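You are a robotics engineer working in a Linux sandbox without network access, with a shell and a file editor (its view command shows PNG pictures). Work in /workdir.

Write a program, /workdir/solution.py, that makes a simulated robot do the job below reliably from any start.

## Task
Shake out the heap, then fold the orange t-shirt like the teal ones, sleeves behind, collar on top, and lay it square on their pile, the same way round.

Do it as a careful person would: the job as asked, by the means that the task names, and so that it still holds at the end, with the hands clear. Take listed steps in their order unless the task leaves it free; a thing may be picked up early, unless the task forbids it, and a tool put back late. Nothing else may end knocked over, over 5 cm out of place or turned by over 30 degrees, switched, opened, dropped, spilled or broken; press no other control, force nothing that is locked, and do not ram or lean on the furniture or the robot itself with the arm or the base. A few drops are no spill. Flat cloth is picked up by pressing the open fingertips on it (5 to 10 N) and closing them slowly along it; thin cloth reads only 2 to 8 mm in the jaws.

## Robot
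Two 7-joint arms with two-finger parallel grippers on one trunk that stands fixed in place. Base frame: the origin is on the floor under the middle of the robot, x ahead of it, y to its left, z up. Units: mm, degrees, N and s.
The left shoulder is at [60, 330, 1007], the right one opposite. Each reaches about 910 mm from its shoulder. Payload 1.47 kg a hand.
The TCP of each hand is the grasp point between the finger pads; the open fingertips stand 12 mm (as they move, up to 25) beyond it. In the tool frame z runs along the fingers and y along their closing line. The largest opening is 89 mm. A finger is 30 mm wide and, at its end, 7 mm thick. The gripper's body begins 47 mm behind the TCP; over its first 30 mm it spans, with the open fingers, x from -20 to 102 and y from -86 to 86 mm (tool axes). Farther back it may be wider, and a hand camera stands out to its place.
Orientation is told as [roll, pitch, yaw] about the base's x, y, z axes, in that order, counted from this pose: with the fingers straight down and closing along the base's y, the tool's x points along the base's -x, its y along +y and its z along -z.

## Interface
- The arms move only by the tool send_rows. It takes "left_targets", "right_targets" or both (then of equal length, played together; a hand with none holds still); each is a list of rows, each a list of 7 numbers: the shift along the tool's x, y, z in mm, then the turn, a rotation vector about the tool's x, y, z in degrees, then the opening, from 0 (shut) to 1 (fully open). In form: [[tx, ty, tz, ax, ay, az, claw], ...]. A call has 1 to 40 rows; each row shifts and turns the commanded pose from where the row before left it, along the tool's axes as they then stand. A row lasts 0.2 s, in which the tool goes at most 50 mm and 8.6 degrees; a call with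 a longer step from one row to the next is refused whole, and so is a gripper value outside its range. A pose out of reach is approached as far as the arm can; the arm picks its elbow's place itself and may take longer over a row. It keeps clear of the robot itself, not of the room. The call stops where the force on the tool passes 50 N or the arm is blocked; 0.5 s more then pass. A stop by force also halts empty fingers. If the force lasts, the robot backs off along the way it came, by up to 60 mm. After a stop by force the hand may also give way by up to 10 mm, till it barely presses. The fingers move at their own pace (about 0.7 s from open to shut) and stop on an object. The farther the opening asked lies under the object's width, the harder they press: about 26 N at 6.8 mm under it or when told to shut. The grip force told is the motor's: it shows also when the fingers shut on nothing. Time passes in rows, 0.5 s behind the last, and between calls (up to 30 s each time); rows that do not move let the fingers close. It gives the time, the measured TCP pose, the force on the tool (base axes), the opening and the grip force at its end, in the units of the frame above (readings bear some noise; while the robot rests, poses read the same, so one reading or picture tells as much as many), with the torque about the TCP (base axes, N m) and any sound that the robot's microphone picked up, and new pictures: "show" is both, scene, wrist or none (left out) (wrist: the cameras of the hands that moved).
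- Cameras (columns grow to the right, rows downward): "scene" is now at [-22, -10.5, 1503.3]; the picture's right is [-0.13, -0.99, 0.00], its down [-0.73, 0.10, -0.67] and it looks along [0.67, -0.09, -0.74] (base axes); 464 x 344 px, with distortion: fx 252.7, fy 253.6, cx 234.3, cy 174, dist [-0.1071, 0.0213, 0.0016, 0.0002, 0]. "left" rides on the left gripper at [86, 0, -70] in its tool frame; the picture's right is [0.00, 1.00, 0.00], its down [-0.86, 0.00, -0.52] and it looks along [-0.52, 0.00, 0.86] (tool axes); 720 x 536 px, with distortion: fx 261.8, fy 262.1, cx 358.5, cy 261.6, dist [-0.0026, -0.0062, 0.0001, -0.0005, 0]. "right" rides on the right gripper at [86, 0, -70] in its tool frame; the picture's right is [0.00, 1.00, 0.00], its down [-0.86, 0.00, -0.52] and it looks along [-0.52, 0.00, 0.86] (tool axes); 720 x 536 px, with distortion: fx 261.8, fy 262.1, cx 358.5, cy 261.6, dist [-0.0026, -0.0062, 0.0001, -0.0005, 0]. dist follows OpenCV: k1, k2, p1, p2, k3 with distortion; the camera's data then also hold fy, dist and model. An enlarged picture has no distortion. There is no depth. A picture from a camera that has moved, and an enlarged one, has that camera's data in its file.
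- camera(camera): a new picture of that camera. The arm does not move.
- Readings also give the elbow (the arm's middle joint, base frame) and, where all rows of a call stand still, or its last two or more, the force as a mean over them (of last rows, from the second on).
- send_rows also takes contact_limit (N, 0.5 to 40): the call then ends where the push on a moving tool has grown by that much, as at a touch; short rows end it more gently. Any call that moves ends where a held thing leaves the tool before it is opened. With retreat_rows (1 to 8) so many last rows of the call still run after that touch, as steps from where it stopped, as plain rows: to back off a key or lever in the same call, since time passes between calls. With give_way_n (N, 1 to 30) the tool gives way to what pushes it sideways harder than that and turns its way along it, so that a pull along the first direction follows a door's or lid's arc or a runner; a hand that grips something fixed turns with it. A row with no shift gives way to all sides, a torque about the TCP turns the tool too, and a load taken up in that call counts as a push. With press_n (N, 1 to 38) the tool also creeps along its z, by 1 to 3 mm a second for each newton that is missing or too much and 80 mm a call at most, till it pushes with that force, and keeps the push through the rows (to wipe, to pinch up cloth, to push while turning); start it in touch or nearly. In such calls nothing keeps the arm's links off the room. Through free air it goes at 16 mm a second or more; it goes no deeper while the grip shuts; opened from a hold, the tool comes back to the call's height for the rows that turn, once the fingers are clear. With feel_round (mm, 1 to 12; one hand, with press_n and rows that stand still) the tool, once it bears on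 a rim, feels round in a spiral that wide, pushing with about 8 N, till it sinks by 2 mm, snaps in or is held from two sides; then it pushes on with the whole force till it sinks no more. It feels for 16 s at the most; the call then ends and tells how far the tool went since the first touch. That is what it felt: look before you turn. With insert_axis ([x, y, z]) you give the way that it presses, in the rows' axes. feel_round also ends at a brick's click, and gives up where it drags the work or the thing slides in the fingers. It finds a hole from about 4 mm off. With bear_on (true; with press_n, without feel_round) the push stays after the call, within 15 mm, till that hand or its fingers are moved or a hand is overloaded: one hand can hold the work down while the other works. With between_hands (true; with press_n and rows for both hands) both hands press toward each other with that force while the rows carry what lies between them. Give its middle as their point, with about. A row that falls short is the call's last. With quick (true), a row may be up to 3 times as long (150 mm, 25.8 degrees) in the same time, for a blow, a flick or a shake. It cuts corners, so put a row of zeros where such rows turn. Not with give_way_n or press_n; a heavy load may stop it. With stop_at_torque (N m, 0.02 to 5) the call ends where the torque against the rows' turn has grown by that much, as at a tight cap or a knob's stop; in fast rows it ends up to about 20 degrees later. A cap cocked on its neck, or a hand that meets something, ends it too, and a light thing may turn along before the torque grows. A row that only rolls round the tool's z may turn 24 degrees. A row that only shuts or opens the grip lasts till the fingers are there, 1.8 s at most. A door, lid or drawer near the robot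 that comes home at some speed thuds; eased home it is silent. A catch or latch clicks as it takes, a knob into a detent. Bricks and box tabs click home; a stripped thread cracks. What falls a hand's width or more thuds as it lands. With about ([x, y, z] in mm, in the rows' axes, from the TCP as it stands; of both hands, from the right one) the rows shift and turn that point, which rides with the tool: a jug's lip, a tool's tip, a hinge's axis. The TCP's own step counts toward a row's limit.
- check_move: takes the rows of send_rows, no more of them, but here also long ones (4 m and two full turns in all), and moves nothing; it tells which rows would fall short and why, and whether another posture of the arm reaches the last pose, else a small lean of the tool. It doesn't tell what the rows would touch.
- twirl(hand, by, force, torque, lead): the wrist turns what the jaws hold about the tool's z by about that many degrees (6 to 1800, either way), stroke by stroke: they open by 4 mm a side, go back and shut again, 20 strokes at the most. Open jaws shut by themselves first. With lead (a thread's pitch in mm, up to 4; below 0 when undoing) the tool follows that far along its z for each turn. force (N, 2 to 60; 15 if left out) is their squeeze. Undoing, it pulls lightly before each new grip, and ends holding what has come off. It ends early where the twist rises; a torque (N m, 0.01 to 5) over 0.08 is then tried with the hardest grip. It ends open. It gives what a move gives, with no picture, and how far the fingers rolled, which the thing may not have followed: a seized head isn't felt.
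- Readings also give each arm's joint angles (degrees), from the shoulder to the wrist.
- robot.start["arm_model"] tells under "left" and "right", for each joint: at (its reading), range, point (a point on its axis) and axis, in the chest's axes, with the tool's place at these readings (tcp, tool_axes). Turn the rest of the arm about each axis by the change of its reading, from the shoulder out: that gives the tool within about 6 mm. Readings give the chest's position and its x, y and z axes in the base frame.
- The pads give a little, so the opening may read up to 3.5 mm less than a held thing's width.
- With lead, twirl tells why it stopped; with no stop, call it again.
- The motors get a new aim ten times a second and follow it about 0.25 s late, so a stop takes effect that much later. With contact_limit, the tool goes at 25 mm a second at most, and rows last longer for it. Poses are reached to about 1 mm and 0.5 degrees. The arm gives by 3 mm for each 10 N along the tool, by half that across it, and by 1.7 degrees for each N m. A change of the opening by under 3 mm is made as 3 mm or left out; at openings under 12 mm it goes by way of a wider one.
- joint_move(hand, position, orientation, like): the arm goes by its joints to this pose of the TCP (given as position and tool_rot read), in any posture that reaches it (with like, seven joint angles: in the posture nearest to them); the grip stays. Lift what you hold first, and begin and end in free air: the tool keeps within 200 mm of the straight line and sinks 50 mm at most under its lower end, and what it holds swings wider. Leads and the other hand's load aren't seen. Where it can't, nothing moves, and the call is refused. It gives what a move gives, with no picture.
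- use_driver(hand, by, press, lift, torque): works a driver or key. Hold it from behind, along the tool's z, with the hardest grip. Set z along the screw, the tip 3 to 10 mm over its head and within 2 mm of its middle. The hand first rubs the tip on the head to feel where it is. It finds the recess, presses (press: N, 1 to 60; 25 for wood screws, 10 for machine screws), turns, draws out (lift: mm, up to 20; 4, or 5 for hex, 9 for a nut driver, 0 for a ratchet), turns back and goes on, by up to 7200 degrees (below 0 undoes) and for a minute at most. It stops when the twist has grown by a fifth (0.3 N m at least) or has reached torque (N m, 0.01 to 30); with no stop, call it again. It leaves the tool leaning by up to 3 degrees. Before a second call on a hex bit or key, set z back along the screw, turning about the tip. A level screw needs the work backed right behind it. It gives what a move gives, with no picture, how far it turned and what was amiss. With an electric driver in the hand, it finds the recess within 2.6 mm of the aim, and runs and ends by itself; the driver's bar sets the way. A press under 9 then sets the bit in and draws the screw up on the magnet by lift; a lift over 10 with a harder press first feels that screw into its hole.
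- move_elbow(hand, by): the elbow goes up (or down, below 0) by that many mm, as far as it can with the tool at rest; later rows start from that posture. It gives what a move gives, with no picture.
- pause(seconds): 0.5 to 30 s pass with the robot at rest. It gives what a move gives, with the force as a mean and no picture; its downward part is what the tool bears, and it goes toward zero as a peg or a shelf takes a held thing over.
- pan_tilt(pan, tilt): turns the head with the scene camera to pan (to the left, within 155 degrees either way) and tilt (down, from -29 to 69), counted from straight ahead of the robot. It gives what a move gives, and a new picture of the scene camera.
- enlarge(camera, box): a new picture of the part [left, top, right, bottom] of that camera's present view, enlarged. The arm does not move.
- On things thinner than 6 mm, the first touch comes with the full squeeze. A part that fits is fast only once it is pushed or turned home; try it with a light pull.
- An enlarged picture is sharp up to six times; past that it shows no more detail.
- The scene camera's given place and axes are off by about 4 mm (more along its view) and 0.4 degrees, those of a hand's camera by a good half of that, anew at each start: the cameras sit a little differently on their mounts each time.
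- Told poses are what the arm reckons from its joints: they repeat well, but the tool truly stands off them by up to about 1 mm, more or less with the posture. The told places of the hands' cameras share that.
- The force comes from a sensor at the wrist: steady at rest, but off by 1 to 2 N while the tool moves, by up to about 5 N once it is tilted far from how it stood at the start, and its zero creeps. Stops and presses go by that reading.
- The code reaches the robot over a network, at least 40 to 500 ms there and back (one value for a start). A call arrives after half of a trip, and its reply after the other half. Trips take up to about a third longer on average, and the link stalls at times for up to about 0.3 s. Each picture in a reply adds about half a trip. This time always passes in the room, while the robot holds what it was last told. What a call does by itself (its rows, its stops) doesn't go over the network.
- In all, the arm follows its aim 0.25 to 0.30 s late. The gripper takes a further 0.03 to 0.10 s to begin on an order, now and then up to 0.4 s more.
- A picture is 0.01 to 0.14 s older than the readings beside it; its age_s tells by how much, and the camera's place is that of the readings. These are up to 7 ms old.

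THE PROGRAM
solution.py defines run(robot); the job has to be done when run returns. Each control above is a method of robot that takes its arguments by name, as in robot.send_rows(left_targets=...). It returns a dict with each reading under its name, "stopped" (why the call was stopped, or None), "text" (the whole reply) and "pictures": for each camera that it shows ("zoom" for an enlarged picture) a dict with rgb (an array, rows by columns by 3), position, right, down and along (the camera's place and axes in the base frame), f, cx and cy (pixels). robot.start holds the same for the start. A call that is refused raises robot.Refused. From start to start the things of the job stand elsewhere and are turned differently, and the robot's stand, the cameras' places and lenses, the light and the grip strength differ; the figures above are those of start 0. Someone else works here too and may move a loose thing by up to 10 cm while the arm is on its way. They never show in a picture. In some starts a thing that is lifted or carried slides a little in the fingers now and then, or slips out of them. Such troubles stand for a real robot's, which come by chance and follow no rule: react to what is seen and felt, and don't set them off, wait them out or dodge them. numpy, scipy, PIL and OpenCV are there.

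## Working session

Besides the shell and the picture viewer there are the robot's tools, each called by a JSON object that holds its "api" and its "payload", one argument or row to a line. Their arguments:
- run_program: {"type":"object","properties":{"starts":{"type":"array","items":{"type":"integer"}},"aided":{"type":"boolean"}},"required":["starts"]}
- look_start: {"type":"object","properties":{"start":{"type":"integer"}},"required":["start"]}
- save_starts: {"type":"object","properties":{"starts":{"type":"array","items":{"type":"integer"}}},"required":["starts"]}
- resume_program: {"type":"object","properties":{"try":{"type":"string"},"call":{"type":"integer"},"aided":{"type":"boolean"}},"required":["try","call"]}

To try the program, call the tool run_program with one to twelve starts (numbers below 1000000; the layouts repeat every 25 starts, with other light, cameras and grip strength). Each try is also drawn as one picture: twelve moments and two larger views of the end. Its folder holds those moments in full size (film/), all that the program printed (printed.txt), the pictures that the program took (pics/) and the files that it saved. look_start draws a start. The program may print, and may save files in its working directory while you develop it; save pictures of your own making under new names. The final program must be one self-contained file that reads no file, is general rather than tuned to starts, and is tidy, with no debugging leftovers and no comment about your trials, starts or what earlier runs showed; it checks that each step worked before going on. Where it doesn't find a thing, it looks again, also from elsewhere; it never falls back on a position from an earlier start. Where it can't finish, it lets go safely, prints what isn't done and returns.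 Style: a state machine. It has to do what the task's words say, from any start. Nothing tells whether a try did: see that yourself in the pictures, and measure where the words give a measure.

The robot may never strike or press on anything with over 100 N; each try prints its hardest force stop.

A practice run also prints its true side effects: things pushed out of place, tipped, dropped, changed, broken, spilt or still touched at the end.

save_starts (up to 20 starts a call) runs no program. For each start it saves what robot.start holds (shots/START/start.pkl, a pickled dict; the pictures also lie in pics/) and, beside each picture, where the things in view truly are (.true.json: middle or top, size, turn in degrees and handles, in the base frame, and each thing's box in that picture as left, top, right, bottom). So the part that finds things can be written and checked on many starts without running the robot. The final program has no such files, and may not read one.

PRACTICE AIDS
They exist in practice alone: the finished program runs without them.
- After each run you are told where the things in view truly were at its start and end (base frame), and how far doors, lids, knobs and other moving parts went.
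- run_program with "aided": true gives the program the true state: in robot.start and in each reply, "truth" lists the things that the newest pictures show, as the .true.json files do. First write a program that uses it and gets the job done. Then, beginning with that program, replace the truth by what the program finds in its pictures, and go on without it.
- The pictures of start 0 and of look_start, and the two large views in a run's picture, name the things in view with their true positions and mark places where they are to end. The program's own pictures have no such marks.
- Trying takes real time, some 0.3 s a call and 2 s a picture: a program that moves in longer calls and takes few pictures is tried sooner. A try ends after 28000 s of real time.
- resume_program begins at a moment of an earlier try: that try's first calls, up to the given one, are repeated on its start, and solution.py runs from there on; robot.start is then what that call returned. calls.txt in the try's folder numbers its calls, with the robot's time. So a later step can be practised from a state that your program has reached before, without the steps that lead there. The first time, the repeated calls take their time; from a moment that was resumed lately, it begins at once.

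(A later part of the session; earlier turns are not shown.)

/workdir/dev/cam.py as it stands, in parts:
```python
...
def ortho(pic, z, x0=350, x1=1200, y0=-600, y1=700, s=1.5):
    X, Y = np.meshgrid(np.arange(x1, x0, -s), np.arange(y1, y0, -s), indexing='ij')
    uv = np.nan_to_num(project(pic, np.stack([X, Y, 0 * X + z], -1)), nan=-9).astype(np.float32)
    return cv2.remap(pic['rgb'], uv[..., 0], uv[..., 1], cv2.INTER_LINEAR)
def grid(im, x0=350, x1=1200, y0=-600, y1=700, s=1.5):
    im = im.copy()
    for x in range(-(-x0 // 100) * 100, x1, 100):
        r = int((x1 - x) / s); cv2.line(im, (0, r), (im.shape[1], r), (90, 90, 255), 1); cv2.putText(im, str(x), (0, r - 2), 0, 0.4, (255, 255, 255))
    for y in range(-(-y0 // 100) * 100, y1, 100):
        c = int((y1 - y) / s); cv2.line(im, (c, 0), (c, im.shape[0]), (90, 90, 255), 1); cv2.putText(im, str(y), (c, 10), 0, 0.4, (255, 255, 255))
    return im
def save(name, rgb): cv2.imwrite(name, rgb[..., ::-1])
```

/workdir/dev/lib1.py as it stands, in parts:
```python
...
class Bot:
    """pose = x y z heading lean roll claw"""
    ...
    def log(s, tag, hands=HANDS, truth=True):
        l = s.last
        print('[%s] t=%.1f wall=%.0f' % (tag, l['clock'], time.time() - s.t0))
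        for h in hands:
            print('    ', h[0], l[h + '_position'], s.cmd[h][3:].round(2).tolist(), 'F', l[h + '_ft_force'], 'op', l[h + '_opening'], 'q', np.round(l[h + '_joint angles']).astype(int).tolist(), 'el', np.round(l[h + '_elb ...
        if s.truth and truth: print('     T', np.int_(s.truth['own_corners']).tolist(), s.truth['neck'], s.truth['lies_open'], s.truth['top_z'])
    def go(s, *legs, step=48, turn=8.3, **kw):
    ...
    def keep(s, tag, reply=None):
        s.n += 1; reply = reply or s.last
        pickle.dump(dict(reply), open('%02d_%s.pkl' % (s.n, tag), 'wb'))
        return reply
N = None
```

```bash
cd /workdir/runs; ls; cat $(ls -d *_start0 | tail -1)/printed.txt
```

```text
002_start1
004_start0
005_start0
005_start1
005_start5
005_start6
[turned] t=5.1 wall=6
     l [520.7, 150.0, 899.9] [0.0, 0.0, 0.0, 1.0] F [0.0, 0.2, 0.2] op 88.8 q [54, 11, -34, 117, 7, 54, 16] el [141, 269, 1287]
     r [519.8, -249.9, 899.4] [0.0, 0.0, 0.0, 1.0] F [-0.4, 0.2, -0.1] op 88.8 q [29, 4, -20, 124, 2, 52, 9] el [131, -311, 1296]
     T [[562, -45, 741], [634, -36, 741], [690, -139, 741], [586, 36, 741]] [725.0, -63.0, 745.0] 0.21 851.0
  !! ["stopped in row 1 (right hand): the force on the tool changed by as much as was asked; the commanded pose now lies on the row's line, as far along as the tool got"]
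[cal 0 1] t=9.0 wall=10
     r [520.1, -250.7, 752.4] [0.0, 0.0, 0.0, 1.0] F [-0.2, -0.3, 1.2] op 88.8 q [28, 23, -18, 129, 14, 30, 0] el [208, -269, 1258]
  !! ["stopped in row 1 (right hand): the force on the tool changed by as much as was asked; the commanded pose now lies on the row's line, as far along as the tool got"]
[cal 0 0.7] t=13.4 wall=16
     r [519.1, -250.1, 760.7] [0.0, 0.0, 0.0, 0.7] F [-0.6, -0.2, 1.2] op 62.0 q [29, 21, -18, 129, 13, 31, 1] el [202, -271, 1262]
  !! ["stopped in row 1 (right hand): the force on the tool changed by as much as was asked; the commanded pose now lies on the row's line, as far along as the tool got"]
[cal 0 0.5] t=17.3 wall=21
     r [520.2, -249.5, 763.6] [0.0, 0.0, 0.0, 0.5] F [-0.1, -0.3, 0.2] op 44.9 q [28, 21, -18, 129, 12, 32, 1] el [201, -272, 1263]
  !! ["stopped in row 1 (right hand): the force on the tool changed by as much as was asked; the commanded pose now lies on the row's line, as far along as the tool got"]
[cal 0 0.3] t=21.5 wall=26
     r [520.6, -249.8, 765.3] [0.0, 0.0, 0.0, 0.3] F [-0.5, 0.0, 0.4] op 26.8 q [28, 21, -18, 129, 12, 32, 1] el [200, -273, 1263]
  !! ["stopped in row 1 (right hand): the force on the tool changed by as much as was asked; the commanded pose now lies on the row's line, as far along as the tool got"]
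[cal 0 0] t=25.9 wall=30
     r [520.6, -250.1, 764.3] [0.0, 0.0, 0.0, 0.0] F [0.0, -0.2, 0.1] op 0.0 q [28, 21, -18, 129, 12, 32, 1] el [201, -273, 1263]
  !! ["stopped in row 1 (right hand): the force on the tool changed by as much as was asked; the commanded pose now lies on the row's line, as far along as the tool got"]
[cal 30 0.5] t=30.2 wall=34
     r [520.0, -249.5, 768.2] [0.0, 30.0, 0.0, 0.5] F [-0.7, -1.1, 1.1] op 43.9 q [33, 20, -19, 151, 7, -19, 10] el [191, -265, 1266]
  !! ["stopped in row 1 (right hand): the force on the tool changed by as much as was asked; the commanded pose now lies on the row's line, as far along as the tool got"]
[cal 30 0] t=34.0 wall=37
     r [519.4, -249.4, 768.6] [0.0, 30.0, 0.0, 0.0] F [-1.0, -0.2, 1.3] op 0.0 q [33, 20, -19, 151, 8, -19, 9] el [190, -264, 1266]
  !! ["stopped in row 1 (right hand): the force on the tool changed by as much as was asked; the commanded pose now lies on the row's line, as far along as the tool got"]
[touch] t=40.9 wall=66
     r [684.6, -126.6, 768.9] [0.0, 0.0, 0.0, 0.5] F [0.1, -0.6, 2.3] op 44.5 q [34, 53, -24, 75, 23, 56, 6] el [289, -200, 1146]
     T [[562, -45, 742], [635, -38, 741], [690, -138, 741], [586, 36, 741]] [727.0, -65.0, 745.0] 0.2 843.0
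, tilt: [-7.4, 47.8]
[pinched] t=49.1 wall=146
     r [685.0, -123.8, 769.3] [0.0, 0.0, 0.0, 0.0] F [-1.1, 1.3, 7.0] op 6.4 q [34, 53, -24, 75, 23, 56, 6] el [290, -200, 1145]
     T [[562, -46, 742], [638, -47, 741], [692, -124, 746], [586, 36, 741]] [730.0, -68.0, 744.0] 0.2 841.0
[r] t=50.6 wall=160
     l [519.9, 150.0, 900.2] [0.0, 0.0, 0.0, 1.0] F [0.0, -0.1, 0.1] op 88.8 q [54, 10, -34, 118, 7, 54, 16] el [141, 270, 1287]
     r [638.3, -201.6, 795.1] [0.0, 0.0, 0.0, 0.0] F [0.1, 0.7, -0.2] op 5.6 q [34, 38, -26, 97, 21, 50, 0] el [254, -226, 1207]
     T [[560, -48, 742], [636, -89, 741], [645, -202, 773], [586, 36, 741]] [729.0, -82.0, 742.0] 0.26 829.0
  !! ["stopped in row 1 (left hand): the force on the tool changed by as much as was asked; the commanded pose now lies on the row's line, as far along as the tool got"]
[touch] t=54.3 wall=188
     l [595.3, 24.7, 767.6] [0.0, 0.0, 0.0, 0.5] F [0.4, -0.3, 2.0] op 44.5 q [48, 45, -23, 90, 21, 50, 17] el [237, 164, 1180]
     T [[560, -48, 741], [636, -90, 741], [646, -203, 773], [587, 34, 741]] [730.0, -83.0, 742.0] 0.26 828.0
, tilt: [-7.4, 47.8]
[pinched] t=63.5 wall=287
     l [595.3, 22.6, 768.2] [0.0, 0.0, 0.0, 0.0] F [-0.5, -1.7, 7.5] op 7.2 q [48, 45, -23, 90, 21, 49, 18] el [236, 164, 1181]
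     T [[560, -47, 741], [636, -90, 741], [646, -203, 773], [592, 25, 746]] [730.0, -83.0, 742.0] 0.25 828.0
  !! ['the right forearm leant on something, up to 22 N', 'stopped in row 12 (right hand): the arm was blocked (forearm on something outside); the commanded pose is now the measured one']
[up] t=66.6 wall=321
     l [615.8, 187.1, 1160.7] [0.0, 70.0, 0.0, 0.0] F [-0.2, -3.6, 0.5] op 7.5 q [57, -16, -38, 122, -58, 25, 57] el [64, 382, 1300]
     r [617.3, -201.6, 1163.4] [0.0, 70.0, 0.0, 0.0] F [-1.1, 4.1, -0.1] op 5.6 q [48, -16, -32, 122, -53, 22, 53] el [57, -376, 1301]
     T [[625, 133, 882], [634, -129, 903], [674, -189, 1146], [633, 189, 1145]] [655.0, 36.0, 1078.0] 0.17 1185.0
```

```bash
cd /workdir/runs; grep -B1 -A2 "50 N" 005_start5/printed.txt | head -8 | cut -c1-300; python3 -c "
import cv2,numpy as np,glob
ims=[cv2.resize(cv2.imread(sorted(glob.glob(f'005_start{s}/pics/*scene.png'))[-1]),None,fx=1.7,fy=1.7) for s in [0,1,5,6]]
cv2.imwrite('/tmp/m.png',np.vstack([np.hstack(ims[:2]),np.hstack(ims[2:])]))
"; ls 005_start1/pics/*.png
```

```text
     r [520.1, -249.5, 768.0] [0.0, 30.0, 0.0, 0.5] F [-0.4, -1.0, 0.8] op 43.9 q [47, 23, -40, 150, -25, -20, 39] el [188, -242, 1261]
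  !! ['stopped in row 1 (right hand): the force on the tool passed its limit at 50 N (the readings are from after the stop); the commanded pose is now the measured one']
[cal 30 0] t=33.4 wall=39
     r [520.3, -250.4, 768.8] [0.0, 30.0, 0.0, 0.0] F [0.2, -1.1, -0.4] op 0.0 q [47, 23, -40, 150, -25, -19, 39] el [187, -244, 1262]
--
, tilt: [-4.4, 46.6]
stops so far: 1, the hardest at 50 N
[pinched] t=49.0 wall=148
005_start1/pics/000_left.png
005_start1/pics/000_right.png
005_start1/pics/000_scene.png
005_start1/pics/033_right.png
005_start1/pics/039_left.png
005_start1/pics/040_left.png
005_start1/pics/040_right.png
005_start1/pics/040_scene.png
005_start1/pics/041_scene.png
```

View /tmp/m.png

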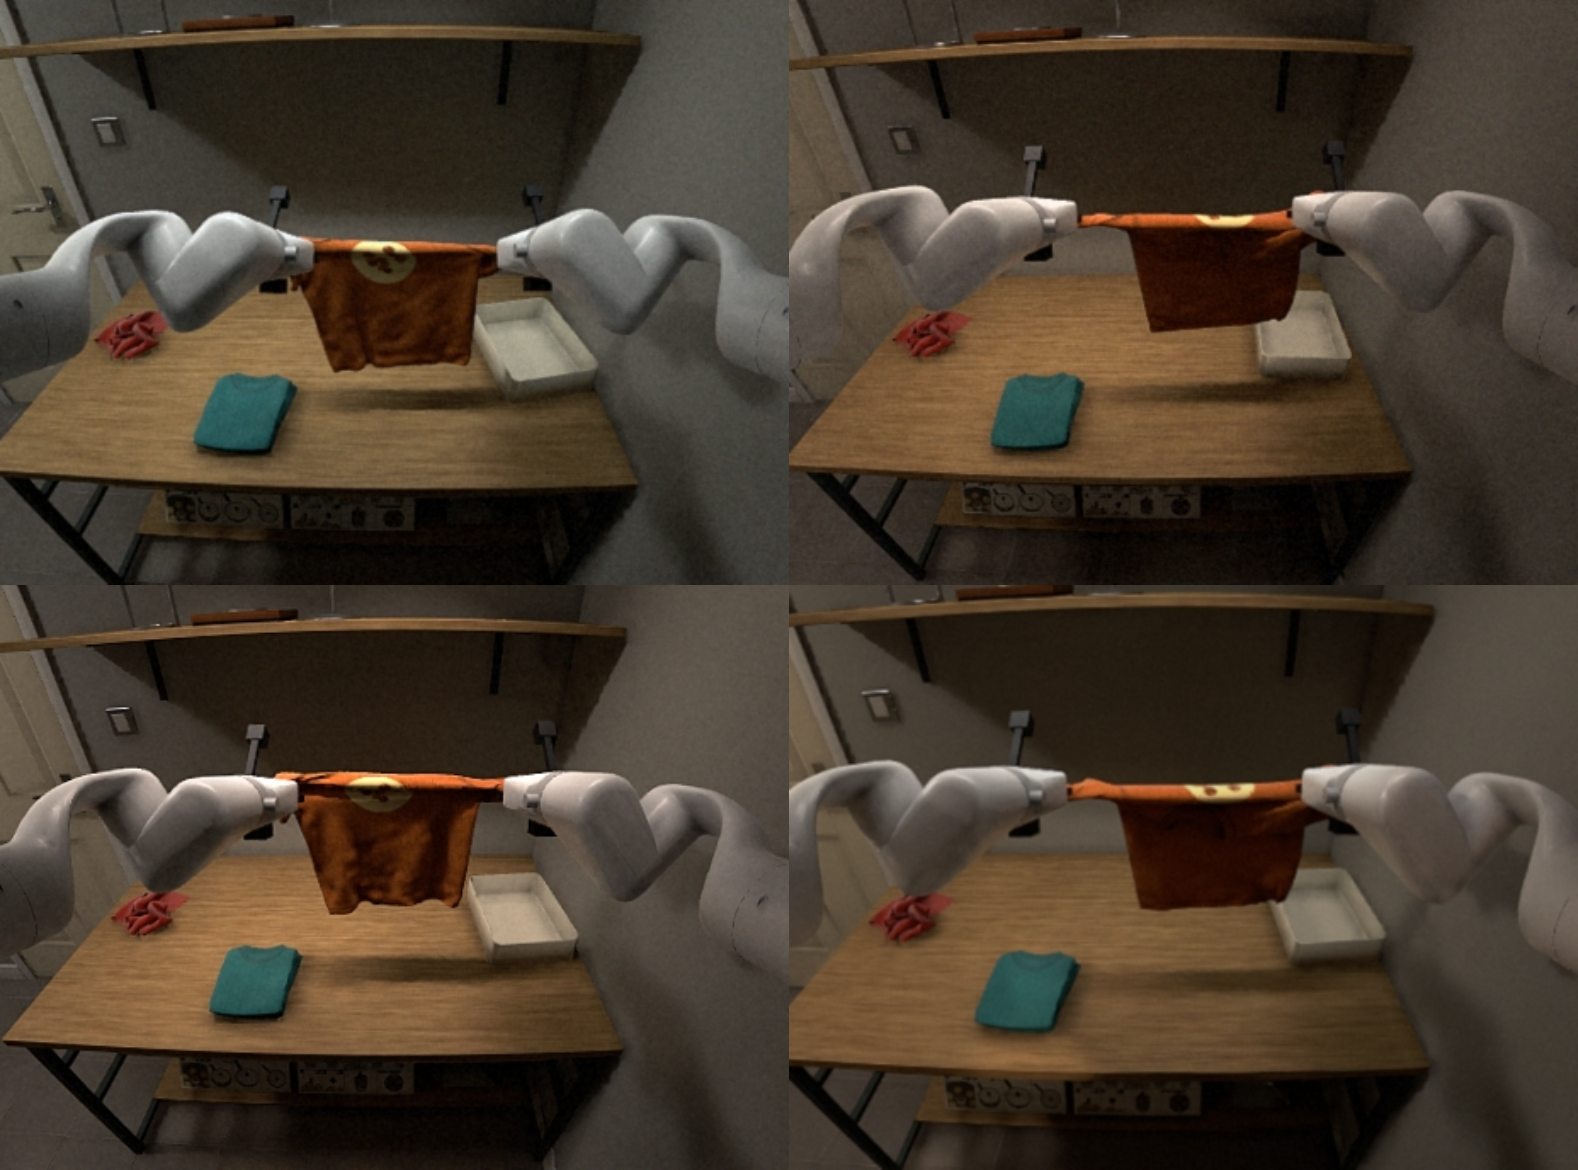

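```bash
cd /workdir; python3 - <<'EOF'
s=open('dev/lib1.py').read()
s=s.replace("N = None","""N = None
_log = open('log.txt', 'w')
def print(*a):
    _log.write(' '.join(map(str, a)) + '\\n'); _log.flush()
""")
open('dev/lib1.py','w').write(s)
EOF
cat > dev/e3.py <<'EOF'
def both(x, w, z, lean=N, claw=N, yc=0, **k): return dict(left=[x, yc + w, z, N, lean, N, claw], right=[x, yc - w, z, N, lean, N, claw], **k)
def run(robot):
    b = Bot(robot, dict(left=[0, 70, 0, 0], right=[0, 70, 0, 0]))
    robot.pan_tilt(pan=0, tilt=50)
    b.go(both(660, 203, 1120, 35)); b.log('a')
    b.go(both(660, 203, 1200), both(660, 203, 1200), both(660, 203, 1100), both(660, 203, 1100), both(660, 203, 1200), both(660, 203, 1200), both(660, 203, 1100), step=140, quick=True, show='scene'); b.log('shaken')
    b.go(both(780, 203, 1050, 35), both(780, 203, 1000), both(560, 203, 800, 15), both(510, 203, 772, 10), step=35, show='scene'); b.log('laid')
    b.go(both(510, 203, 776, 10, 0.4, n=3), both(510, 225, 850, 10, 0.4), dict(left=[760, 20, 1080, -20, 31, 0, 1], right=[520, -280, 950, 0, 0]), show='both'); b.log('look'); b.keep('look')
    b.keep('z', robot.enlarge(camera='left', box=[160, 40, 560, 340]))
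EOF
cat dev/lib1.py dev/e3.py > solution.py
```

```text
(no output)
```

{"api": "resume_program", "payload": {
  "try": "005_start5",
  "call": 32,
  "aided": true
}}

```text
start 5: the program ran to its end; ended at 83 s after 6 calls; force stops 1, the hardest at 50 N; side effects: none; picture: runs/006_start5/film.png
truly, at the start (base frame, mm): orange t-shirt middle [641.0, -41.0, 772.0], its own corners (two of the hem, then the upper outer ends) [[562.0, -45.0, 741.0], [634.0, -36.0, 741.0], [690.0, -139.0, 741.0], [586.0, 36.0, 741.0]], the middle of its top edge [725.0, -63.0, 745.0], 21% lying open; folded teal t-shirt middle [635.0, 356.0, 771.0], turned -88.0 degrees; folded teal t-shirt middle [646.0, 349.0, 750.0], turned -91.0 degrees
truly, at the end (base frame, mm): orange t-shirt middle [585.0, 44.0, 749.0], its own corners (two of the hem, then the upper outer ends) [[753.0, 181.0, 742.0], [754.0, -107.0, 743.0], [527.0, -171.0, 750.0], [517.0, 219.0, 747.0]], the middle of its top edge [600.0, 38.0, 746.0], 57% lying open; washing basket middle [850.0, -337.0, 780.0], turned -175.0 degrees
```

```bash
cd /workdir/runs; d=$(ls | tail -1); echo $d; cat $d/log.txt; ls $d/pics/*.png
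```

```text
006_start5
[a] t=72.0 wall=25
     l [660.7, 206.0, 1121.3] [0.0, 35.0, 0.0, 0.0] F [-0.1, -13.2, -0.2] op 6.8 q [40, 2, -27, 104, -9, 41, 16] el [119, 312, 1298]
     r [660.2, -205.9, 1122.2] [0.0, 35.0, 0.0, 0.0] F [0.6, 11.7, 0.2] op 4.4 q [9, 2, 5, 104, -12, 41, 21] el [119, -316, 1298]
     T [[662, 149, 845], [658, -115, 859], [681, -207, 1108], [668, 206, 1100]] [697.0, 26.0, 1033.0] 0.17 1133.0
[shaken] t=74.1 wall=40
     l [660.0, 204.6, 1103.4] [0.0, 35.0, 0.0, 0.0] F [-0.5, -11.6, 1.1] op 6.8 q [37, 2, -24, 107, -10, 37, 18] el [119, 312, 1298]
     r [660.1, -204.3, 1102.9] [0.0, 35.0, 0.0, 0.0] F [-0.3, 10.3, 1.4] op 4.4 q [9, 2, 5, 106, -13, 38, 22] el [121, -316, 1298]
     T [[667, 148, 827], [661, -118, 841], [681, -205, 1089], [668, 205, 1082]] [699.0, 27.0, 1013.0] 0.17 1115.0
[laid] t=78.3 wall=71
     l [513.0, 206.0, 772.6] [0.0, 10.0, 0.0, 0.0] F [1.0, -10.8, 2.5] op 6.5 q [39, 17, -21, 138, 11, 16, 8] el [175, 262, 1273]
     r [512.8, -200.3, 770.9] [0.0, 10.0, 0.0, 0.0] F [1.0, 10.4, 1.7] op 4.4 q [10, 16, 5, 137, -13, 16, 29] el [190, -302, 1273]
     T [[754, 177, 742], [766, -111, 743], [526, -201, 749], [511, 206, 750]] [600.0, 30.0, 748.0] 0.57 777.0
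[look] t=82.0 wall=88
     l [758.7, 25.9, 1073.4] [-20.0, 31.0, 0.0, 1.0] F [0.1, -0.4, -0.1] op 88.9 q [33, 39, -16, 57, 11, 55, -1] el [256, 219, 1202]
     r [516.3, -287.7, 945.4] [0.0, 0.0, 0.0, 0.4] F [0.1, 0.2, -0.2] op 35.9 q [2, -1, 3, 122, 0, 59, 7] el [108, -325, 1301]
     T [[753, 181, 742], [754, -107, 743], [527, -171, 750], [517, 219, 747]] [600.0, 38.0, 746.0] 0.57 778.0
006_start5/pics/043_scene.png
006_start5/pics/044_scene.png
006_start5/pics/046_scene.png
006_start5/pics/047_scene.png
006_start5/pics/048_left.png
006_start5/pics/048_right.png
006_start5/pics/048_scene.png
006_start5/pics/049_zoom.png
```

```bash
cd /workdir; cat > dev/show.py <<'EOF'
import sys,glob,json,pickle; sys.path.insert(0,'/workdir/dev')
from cam import *
def load(path):
    p={k:(np.array(v) if isinstance(v,list) else v) for k,v in json.load(open(path[:-4]+'.json')).items()}
    p['rgb']=cv2.imread(path)[...,::-1].copy(); return p
def mont(ims,cols,h=None,name='/tmp/m.png'):
    h=h or max(i.shape[0] for i in ims)
    ims=[cv2.resize(i,(int(i.shape[1]*h/i.shape[0]),h),interpolation=cv2.INTER_AREA if h<i.shape[0] else cv2.INTER_CUBIC) for i in ims]
    rows=[np.hstack(ims[i:i+cols]) for i in range(0,len(ims),cols)]
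    w=max(r.shape[1] for r in rows)
    save(name,np.vstack([np.pad(r,((0,0),(0,w-r.shape[1]),(0,0))) for r in rows]))
def top(path,z=743,box=(400,950,-350,350),s=1.0):
    p=load(path) if isinstance(path,str) else path
    return grid(ortho(p,z,*box,s),*box,s)
def tag(im,t):
    im=im.copy(); cv2.putText(im,str(t),(5,im.shape[0]-8),0,0.6,(255,255,0),2); return im
EOF
python3 -c "
import sys;sys.path.insert(0,'dev')
from show import *
d='runs/006_start5/pics/'
mont([load(d+'046_scene.png')['rgb'],load(d+'048_left.png')['rgb'],top(d+'048_left.png'),load(d+'049_zoom.png')['rgb']],2,520)"
```

```text
(no output)
```

View /tmp/m.png

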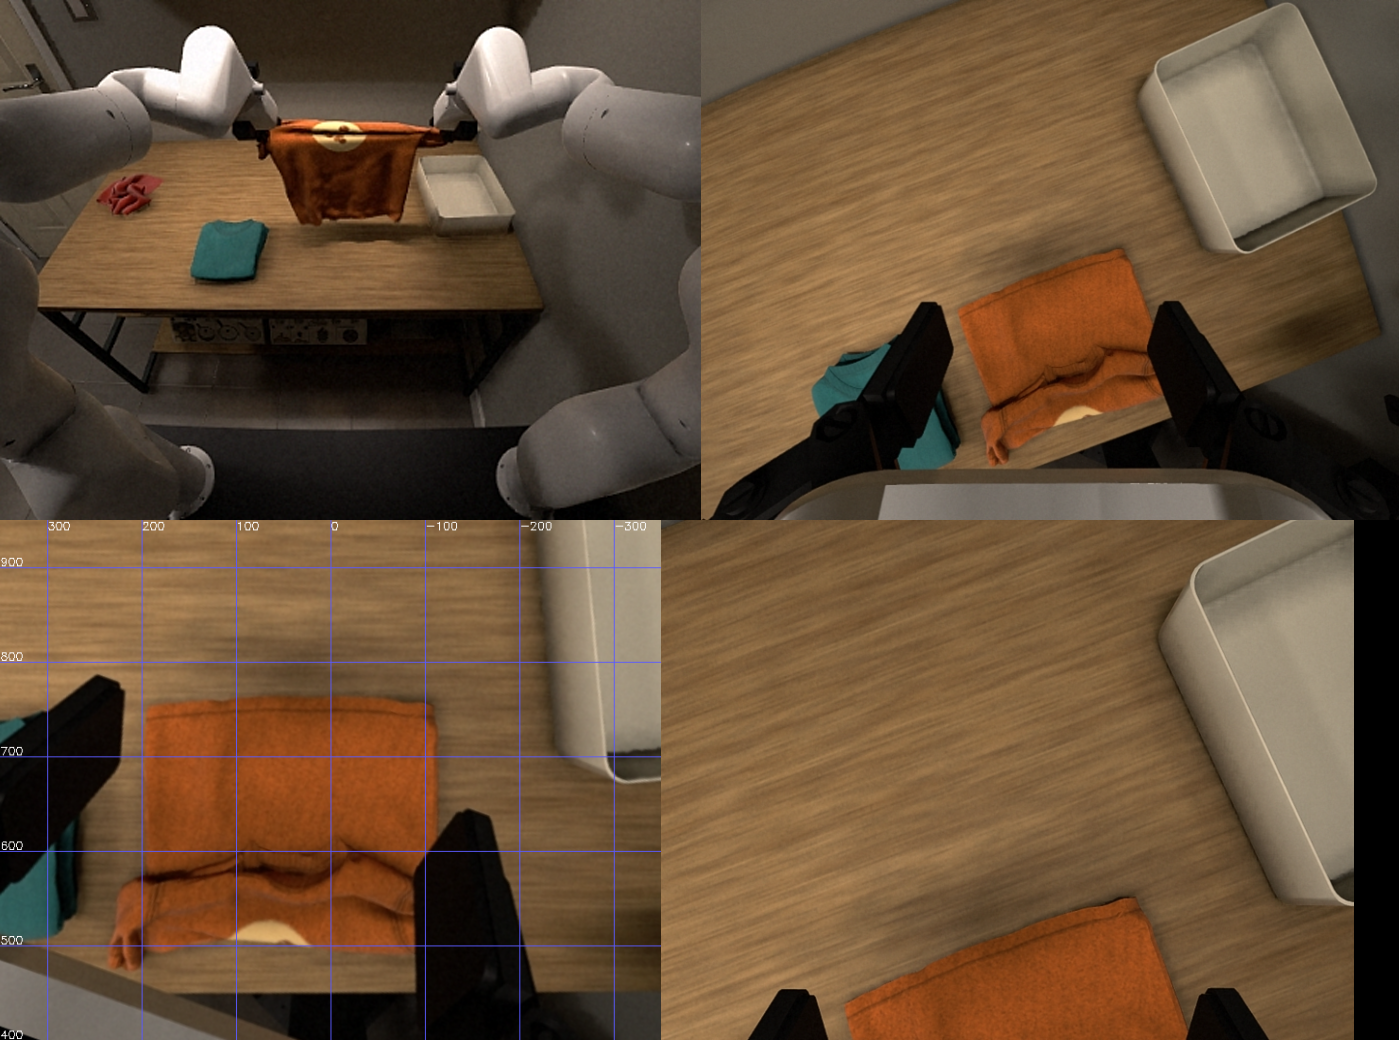

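```bash
cd /workdir; cat > dev/lib2.py <<'EOF'
import time, pickle
import numpy as np, cv2
from scipy.spatial.transform import Rotation as Rot
R0 = np.diag([-1.0, 1.0, -1.0])
HANDS = ('left', 'right')
SH = {'left': np.array([60., 330, 1007]), 'right': np.array([60., -330, 1007])}
TIP = 25.0; ZT = 740.0; N = None
_log = open('log.txt', 'w')
def print(*a):
    _log.write(' '.join(map(str, a)) + '\n'); _log.flush()
def axes(head, lean, roll=0):
    return Rot.from_euler('ZYZ', [head, -lean, -roll], degrees=True).as_matrix() @ np.diag([1., -1, -1])
def span(h, p):
    z = axes(*p[3:6])[:, 2]; a = np.array(p[:3]) - (247 + TIP) * z - SH[h]
    az = a @ z
    return np.hypot(az, np.sqrt(a @ a - az * az) - 76)
def contact(h, x, y, head, height=0, lo=0, z0=ZT):
    for lean in range(lo, 56, 3):
        k = 15 * np.cos(np.radians(lean)) * min(1, lean / 15)
        p = [x + k * np.cos(np.radians(head)), y + k * np.sin(np.radians(head)), z0 + height + 15 * np.sin(np.radians(lean)), head, lean, 0]
        q = list(p); q[2] += 50
        if max(span(h, p), span(h, q)) < 628: break
    return p
class Bot:
    """pose = tip x y z heading lean roll claw"""
    def __init__(s, robot, poses=None):
        s.r = robot; s.last = robot.start; s.t0 = time.time(); s.n = 0
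        s.cmd = {h: np.array([*s.pos(h), -180 if h == 'left' else 180, 0, 0, 1.0]) for h in HANDS}
        for h, p in (poses or {}).items(): s.cmd[h][3:] = p
        s.truth = None; s.pile = None; s.note(robot.start)
    def note(s, l):
        for t in l.get('truth', []) or []:
            if 'orange' in t['name']: s.truth = t
            if 'teal' in t['name'] and t['centre'][2] > 765: s.pile = t
    def pos(s, h): return np.array(s.last[h + '_position'], float) + TIP * s.rot(h)[:, 2]
    def rot(s, h): return Rot.from_euler('xyz', s.last[h + '_tool_rot'], degrees=True).as_matrix() @ R0
    def log(s, tag, hands=HANDS, truth=True):
        l = s.last
        print('[%s] t=%.1f wall=%.0f' % (tag, l['clock'], time.time() - s.t0))
        for h in hands:
            print('    ', h[0], s.pos(h).round(1).tolist(), s.cmd[h][3:].round(2).tolist(), 'F', l[h + '_ft_force'], 'op', l[h + '_opening'], 'q', np.round(l[h + '_joint angles']).astype(int).tolist(), 'el', np.round(l[h + '_elbow']).astype(int).tolist())
        if s.truth and truth: print('     T', np.int_(s.truth['own_corners']).tolist(), s.truth['neck'], s.truth['lies_open'], s.truth['top_z'])
    def take(s, reply):
        s.last = reply; s.note(reply)
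        extra = [t for t in reply['text'].split('\n') if not any(t.startswith(k) for k in ('clock', 'left_', 'right_', 'chest', 'head', 'left joints', 'right joints', 'stops so'))]
        if extra: print('  !!', extra)
        return reply
    def go(s, *legs, step=48, turn=8.3, **kw):
        hs = [h for h in HANDS if any(h in l for l in legs)]
        cur = {h: np.r_[s.pos(h), s.cmd[h][3:]] for h in hs}
        way = {h: [] for h in hs}
        for leg in legs:
            goal = {h: cur[h].copy() for h in hs}; n = leg.get('n', 1)
            for h in hs:
                for k, v in enumerate(leg.get(h, ())):
                    if v is not None: goal[h][k] = v
                d = goal[h] - cur[h]
                ang = np.hypot(abs(d[3]) + abs(d[5]), d[4])
                n = max(n, int(np.ceil((np.linalg.norm(d[:3]) + TIP * np.radians(ang)) / leg.get('step', step))), int(np.ceil(ang / leg.get('turn', turn))))
            for h in hs: way[h] += [cur[h] + (goal[h] - cur[h]) * (i + 1) / n for i in range(n)]
            cur = goal
        rows = {}
        for h in hs:
            p, R = np.array(s.last[h + '_position'], float), s.rot(h); rows[h] = []
            if np.degrees(Rot.from_matrix(R.T @ axes(*s.cmd[h][3:6])).magnitude()) < 1.0: R = axes(*s.cmd[h][3:6])
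            for w in way[h]:
                Q = axes(*w[3:6]); q = w[:3] - TIP * Q[:, 2]
                rv = Rot.from_matrix(R.T @ Q).as_rotvec(degrees=True)
                if not kw.get('quick') and np.linalg.norm(rv) > 8.55: rv *= 8.55 / np.linalg.norm(rv)
                rows[h].append([*map(float, R.T @ (q - p)), *map(float, rv), float(np.clip(w[6], 0, 1))])
                p, R = q, R @ Rot.from_rotvec(rv, degrees=True).as_matrix()
        n = len(rows[hs[0]]); show = kw.pop('show', 'none')
        for i in range(0, n, 40):
            s.take(s.r.send_rows(**{h + '_targets': r[i:i + 40] for h, r in rows.items()}, show=show if i + 40 >= n else 'none', **kw))
            if s.last['stopped']: break
        for h in hs: s.cmd[h] = cur[h]
        return s.last
    def keep(s, tag, reply=None):
        s.n += 1; reply = dict(reply or s.last); reply['T'] = s.truth; reply['P'] = s.pile
        pickle.dump(reply, open('%02d_%s.pkl' % (s.n, tag), 'wb'))
        return reply
    def ready(s):
        for h, y, like in (('right', -230, [12, 10, 5, 115, 0, 50, 15]), ('left', 230, [20, 10, -5, 115, 0, 50, 15])):
            s.take(s.r.joint_move(hand=h, position=[540, y, 980], orientation=[0, 0, 180], like=like)); s.cmd[h][3:6] = 0
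    def pinch(s, spots, op=0.4, press=7, hover=70, show='none', z0=ZT, lo=0):
        P = {h: contact(h, *v, z0=z0, lo=lo) for h, v in spots.items()}
        def at(dz): return {h: [p[0], p[1], p[2] + dz, *p[3:6], op] for h, p in P.items()}
        s.go(at(hover), at(20), dict(at(10), n=2))
        for i in range(3):
            s.take(s.r.send_rows(**{h + '_targets': [[0, 0, 0, 0, 0, 0, op]] * 4 for h in P}, press_n=press))
            s.log('press', list(P), False)
            if all(s.last[h + '_ft_force'][2] > 0.5 * press for h in P): break
        rows = [[0.6 * (-1) ** i, 0, 0, 0, 0, 0, max(0, op * (1 - (i + 1) / 6))] for i in range(8)]
        s.take(s.r.send_rows(**{h + '_targets': rows for h in P}, press_n=press, show=show))
        for h in P: s.cmd[h][6] = 0
        s.log('pinched', list(P))
    def release(s, hands, op=0.35, up=70):
        P = {h: s.pos(h) for h in hands}
        s.go(dict({h: [N, N, P[h][2] + 3, N, N, N, op] for h in hands}, n=4), dict({h: [N, N, P[h][2] + 15] for h in hands}, n=2), {h: [N, N, P[h][2] + up] for h in hands})
    def look(s, tag):
        s.go(dict(left=[600, 70, 1080, -10, 15, 0, 1], right=[530, -300, 930, 0, 0, 0]))
        z = s.r.enlarge(camera='left', box=[120, 0, 600, 357]); s.note(z); s.log(tag, []); s.keep(tag, z)
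        return z['pictures']['zoom']
def both(x, w, z, lean=N, claw=N, yc=0, head=N, **k): return dict(left=[x, yc + w, z, head, lean, N, claw], right=[x, yc - w, z, head, lean, N, claw], **k)
def stretch(b, x, z, w0, wmax, yc=0, slack=6):
    b.go(both(x, wmax, z, yc=yc), contact_limit=3, step=5); b.log('taut')
    w = (b.pos('left')[1] - b.pos('right')[1]) / 2 - slack
    return w
def shake(b, x, w, z, yc=0):
    b.go(*[both(x, w, z + dz, yc=yc) for dz in (90, 90, -20, -20, 90, 90, -20, -20, 0)], step=140, quick=True, show='scene'); b.log('shaken')
def lay(b, w, x_from, x_to, L, yc=0):
    lean = lambda x, z: float(np.clip((x - 600) / 7 + max(0, z - 900) / 12, 0, 42))
    z1 = ZT + L + 15
    sg = np.sign(x_to - x_from)
    legs = [both(x_from, w, z1, lean(x_from, z1), yc=yc), both(x_from, w, z1, yc=yc, n=2)]
    xm = x_to - sg * 40
    ze = ZT + 6 + 15 * np.sin(np.radians(lean(x_to, ZT)))
    legs += [both(xm, w, ze + 25, lean(xm, ZT), yc=yc, step=38), both(x_to, w, ze, lean(x_to, ZT), yc=yc, step=20)]
    b.go(*legs); b.log('laid'); b.release(HANDS)
EOF
cat > dev/e4.py <<'EOF'
def pass1(b):
    oc = np.array(b.truth['own_corners'])[2:, :2]; c = np.array(b.truth['centre'])[:2]
    oc = oc[np.argsort(oc[:, 1])]
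    b.go(dict(left=[N, 260, 900]))
    b.pinch(dict(right=[*oc[0], 0]), hover=130, op=0.5)
    b.go(dict(right=[N, N, 770]), dict(right=[660, -165, 770]))
    oc = np.array(b.truth['own_corners'])[2:, :2]
    b.take(b.r.send_rows(left_targets=[[0, 0, 0, 0, 0, 0, 1]], show='scene'))
    oc = np.array(b.truth['own_corners'])[2:, :2]; oc = oc[np.argsort(oc[:, 1])]
    b.pinch(dict(left=[*oc[1], 0]), hover=130, op=0.5)
    b.go(dict(left=[N, N, 780]), both(640, 150, 950, 15), both(650, 160, 1120, 30))
    w = stretch(b, 650, 1120, 160, 260); shake(b, 650, w, 1120)
    lay(b, w, 780, 490, 290); b.look('pass1')
def hempass(b, faceup):
    hc = np.array(b.truth['own_corners'])[:2, :2]; hc = hc[np.argsort(-hc[:, 1])]
    b.pinch(dict(left=[hc[0, 0] - 10, hc[0, 1] - 10, 0], right=[hc[1, 0] - 10, hc[1, 1] + 10, 0]))
    b.go(dict(left=[N, N, 790], right=[N, N, 790]), both(680, 125, 1000, 25), both(640, 120, 1200, 35))
    w = stretch(b, 640, 1200, 120, 170); shake(b, 640, w, 1200)
    if faceup: lay(b, w, 860, 470, 410)
    else: lay(b, w, 480, 850, 410)
    b.look('pass2')
def shoulderpass(b):
    t = b.truth; hc = np.array(t['own_corners'])[:2, :2]; nk = np.array(t['neck'])[:2]
    far = nk[0] > hc[:, 0].mean(); sg = 1 if far else -1
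    b.pinch(dict(left=[nk[0] - sg * 25, nk[1] + 125, 0], right=[nk[0] - sg * 25, nk[1] - 125, 0]))
    b.go(dict(left=[N, N, 790], right=[N, N, 790]), both(660, 105, 1000, 25), both(640, 100, 1200, 35))
    w = stretch(b, 640, 1200, 100, 170); shake(b, 640, w, 1200)
    if not far: lay(b, w, 860, 490, 390)
    else: lay(b, w, 480, 830, 390)
    b.look('pass3')
def run(robot):
    b = Bot(robot); faceup = b.truth['neck'][0] < 650
    b.ready(); b.log('ready'); b.look('heap')
    pass1(b); hempass(b, faceup); shoulderpass(b)
EOF
cat dev/lib2.py dev/e4.py > solution.py
```

```text
(no output)
```

{"api": "run_program", "payload": {
  "starts": [0,1,2,3,5,7],
  "aided": true
}}

```text
start 0: the program ran to its end; ended at 118 s after 41 calls; force stops 0; side effects: none; picture: runs/007_start0/film.png
truly, at the start (base frame, mm): orange t-shirt middle [641.0, -41.0, 772.0], its own corners (two of the hem, then the upper outer ends) [[562.0, -45.0, 741.0], [634.0, -36.0, 741.0], [690.0, -139.0, 741.0], [586.0, 36.0, 741.0]], the middle of its top edge [725.0, -63.0, 745.0], 21% lying open; folded teal t-shirt middle [623.0, 356.0, 771.0], turned -92.0 degrees; folded teal t-shirt middle [633.0, 345.0, 750.0], turned -95.0 degrees
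truly, at the end (base frame, mm): orange t-shirt middle [878.0, 2.0, 762.0], its own corners (two of the hem, then the upper outer ends) [[900.0, 123.0, 742.0], [901.0, -108.0, 742.0], [844.0, -164.0, 745.0], [849.0, 173.0, 751.0]], the middle of its top edge [880.0, 36.0, 790.0], 28% lying open; washing basket middle [828.0, -340.0, 780.0], turned -168.0 degrees

start 1: the program ran to its end; ended at 126 s after 46 calls; force stops 1, the hardest at 50 N; side effects: none; picture: runs/007_start1/film.png
truly, at the start (base frame, mm): orange t-shirt middle [635.0, -59.0, 772.0], its own corners (two of the hem, then the upper outer ends) [[714.0, -54.0, 741.0], [642.0, -63.0, 741.0], [586.0, 39.0, 741.0], [690.0, -136.0, 741.0]], the middle of its top edge [551.0, -37.0, 745.0], 20% lying open
truly, at the end (base frame, mm): orange t-shirt middle [555.0, -36.0, 747.0], its own corners (two of the hem, then the upper outer ends) [[743.0, -165.0, 742.0], [746.0, 122.0, 750.0], [484.0, 192.0, 747.0], [467.0, -212.0, 761.0]], the middle of its top edge [559.0, -38.0, 742.0], 68% lying open; washing basket middle [860.0, -296.0, 780.0], turned 174.0 degrees; folded teal t-shirt middle [612.0, 356.0, 771.0], turned -86.0 degrees

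start 2: the program ran to its end; ended at 104 s after 43 calls; force stops 0; side effects: none; picture: runs/007_start2/film.png
truly, at the start (base frame, mm): orange t-shirt middle [635.0, -59.0, 772.0], its own corners (two of the hem, then the upper outer ends) [[714.0, -54.0, 741.0], [642.0, -63.0, 741.0], [586.0, 39.0, 741.0], [690.0, -136.0, 741.0]], the middle of its top edge [551.0, -37.0, 745.0], 20% lying open; folded teal t-shirt middle [643.0, 349.0, 771.0], turned -69.0 degrees; folded teal t-shirt middle [655.0, 347.0, 750.0], turned -72.0 degrees
truly, at the end (base frame, mm): orange t-shirt middle [850.0, -143.0, 770.0], its own corners (two of the hem, then the upper outer ends) [[901.0, -16.0, 748.0], [836.0, -138.0, 769.0], [806.0, -23.0, 754.0], [871.0, -220.0, 768.0]], the middle of its top edge [800.0, -137.0, 742.0], 22% lying open; washing basket middle [893.0, -334.0, 780.0], turned -171.0 degrees

start 3: the program ran to its end; ended at 107 s after 43 calls; force stops 0; side effects: none; picture: runs/007_start3/film.png
truly, at the start (base frame, mm): orange t-shirt middle [635.0, -59.0, 772.0], its own corners (two of the hem, then the upper outer ends) [[714.0, -54.0, 741.0], [642.0, -63.0, 741.0], [586.0, 39.0, 741.0], [690.0, -136.0, 741.0]], the middle of its top edge [551.0, -37.0, 745.0], 20% lying open
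truly, at the end (base frame, mm): orange t-shirt middle [834.0, 164.0, 766.0], its own corners (two of the hem, then the upper outer ends) [[850.0, 262.0, 743.0], [972.0, 230.0, 742.0], [870.0, 217.0, 741.0], [825.0, 125.0, 741.0]], the middle of its top edge [760.0, 203.0, 741.0], 22% lying open; washing basket middle [828.0, -339.0, 780.0], turned 179.0 degrees; folded teal t-shirt middle [619.0, 355.0, 771.0], turned -89.0 degrees

start 5: the program ran to its end; ended at 117 s after 40 calls; force stops 0; side effects: none; picture: runs/007_start5/film.png
truly, at the start (base frame, mm): orange t-shirt middle [641.0, -41.0, 772.0], its own corners (two of the hem, then the upper outer ends) [[562.0, -45.0, 741.0], [634.0, -36.0, 741.0], [690.0, -139.0, 741.0], [586.0, 36.0, 741.0]], the middle of its top edge [725.0, -63.0, 745.0], 21% lying open; folded teal t-shirt middle [635.0, 356.0, 771.0], turned -88.0 degrees; folded teal t-shirt middle [646.0, 349.0, 750.0], turned -91.0 degrees
truly, at the end (base frame, mm): orange t-shirt middle [875.0, -10.0, 768.0], its own corners (two of the hem, then the upper outer ends) [[871.0, 140.0, 742.0], [914.0, -128.0, 742.0], [850.0, -189.0, 751.0], [880.0, 172.0, 745.0]], the middle of its top edge [845.0, 4.0, 757.0], 21% lying open

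start 7: the program ran to its end; ended at 117 s after 41 calls; force stops 0; side effects: none; picture: runs/007_start7/film.png
truly, at the start (base frame, mm): orange t-shirt middle [641.0, -41.0, 772.0], its own corners (two of the hem, then the upper outer ends) [[562.0, -45.0, 741.0], [634.0, -36.0, 741.0], [690.0, -139.0, 741.0], [586.0, 36.0, 741.0]], the middle of its top edge [725.0, -63.0, 745.0], 21% lying open; folded teal t-shirt middle [633.0, 353.0, 771.0], turned -91.0 degrees; folded teal t-shirt middle [643.0, 343.0, 750.0], turned -94.0 degrees
truly, at the end (base frame, mm): orange t-shirt middle [864.0, 28.0, 757.0], its own corners (two of the hem, then the upper outer ends) [[895.0, 105.0, 743.0], [841.0, -116.0, 741.0], [867.0, -151.0, 745.0], [858.0, 218.0, 760.0]], the middle of its top edge [887.0, 18.0, 762.0], 34% lying open; washing basket middle [890.0, -333.0, 780.0], turned -177.0 degrees
```

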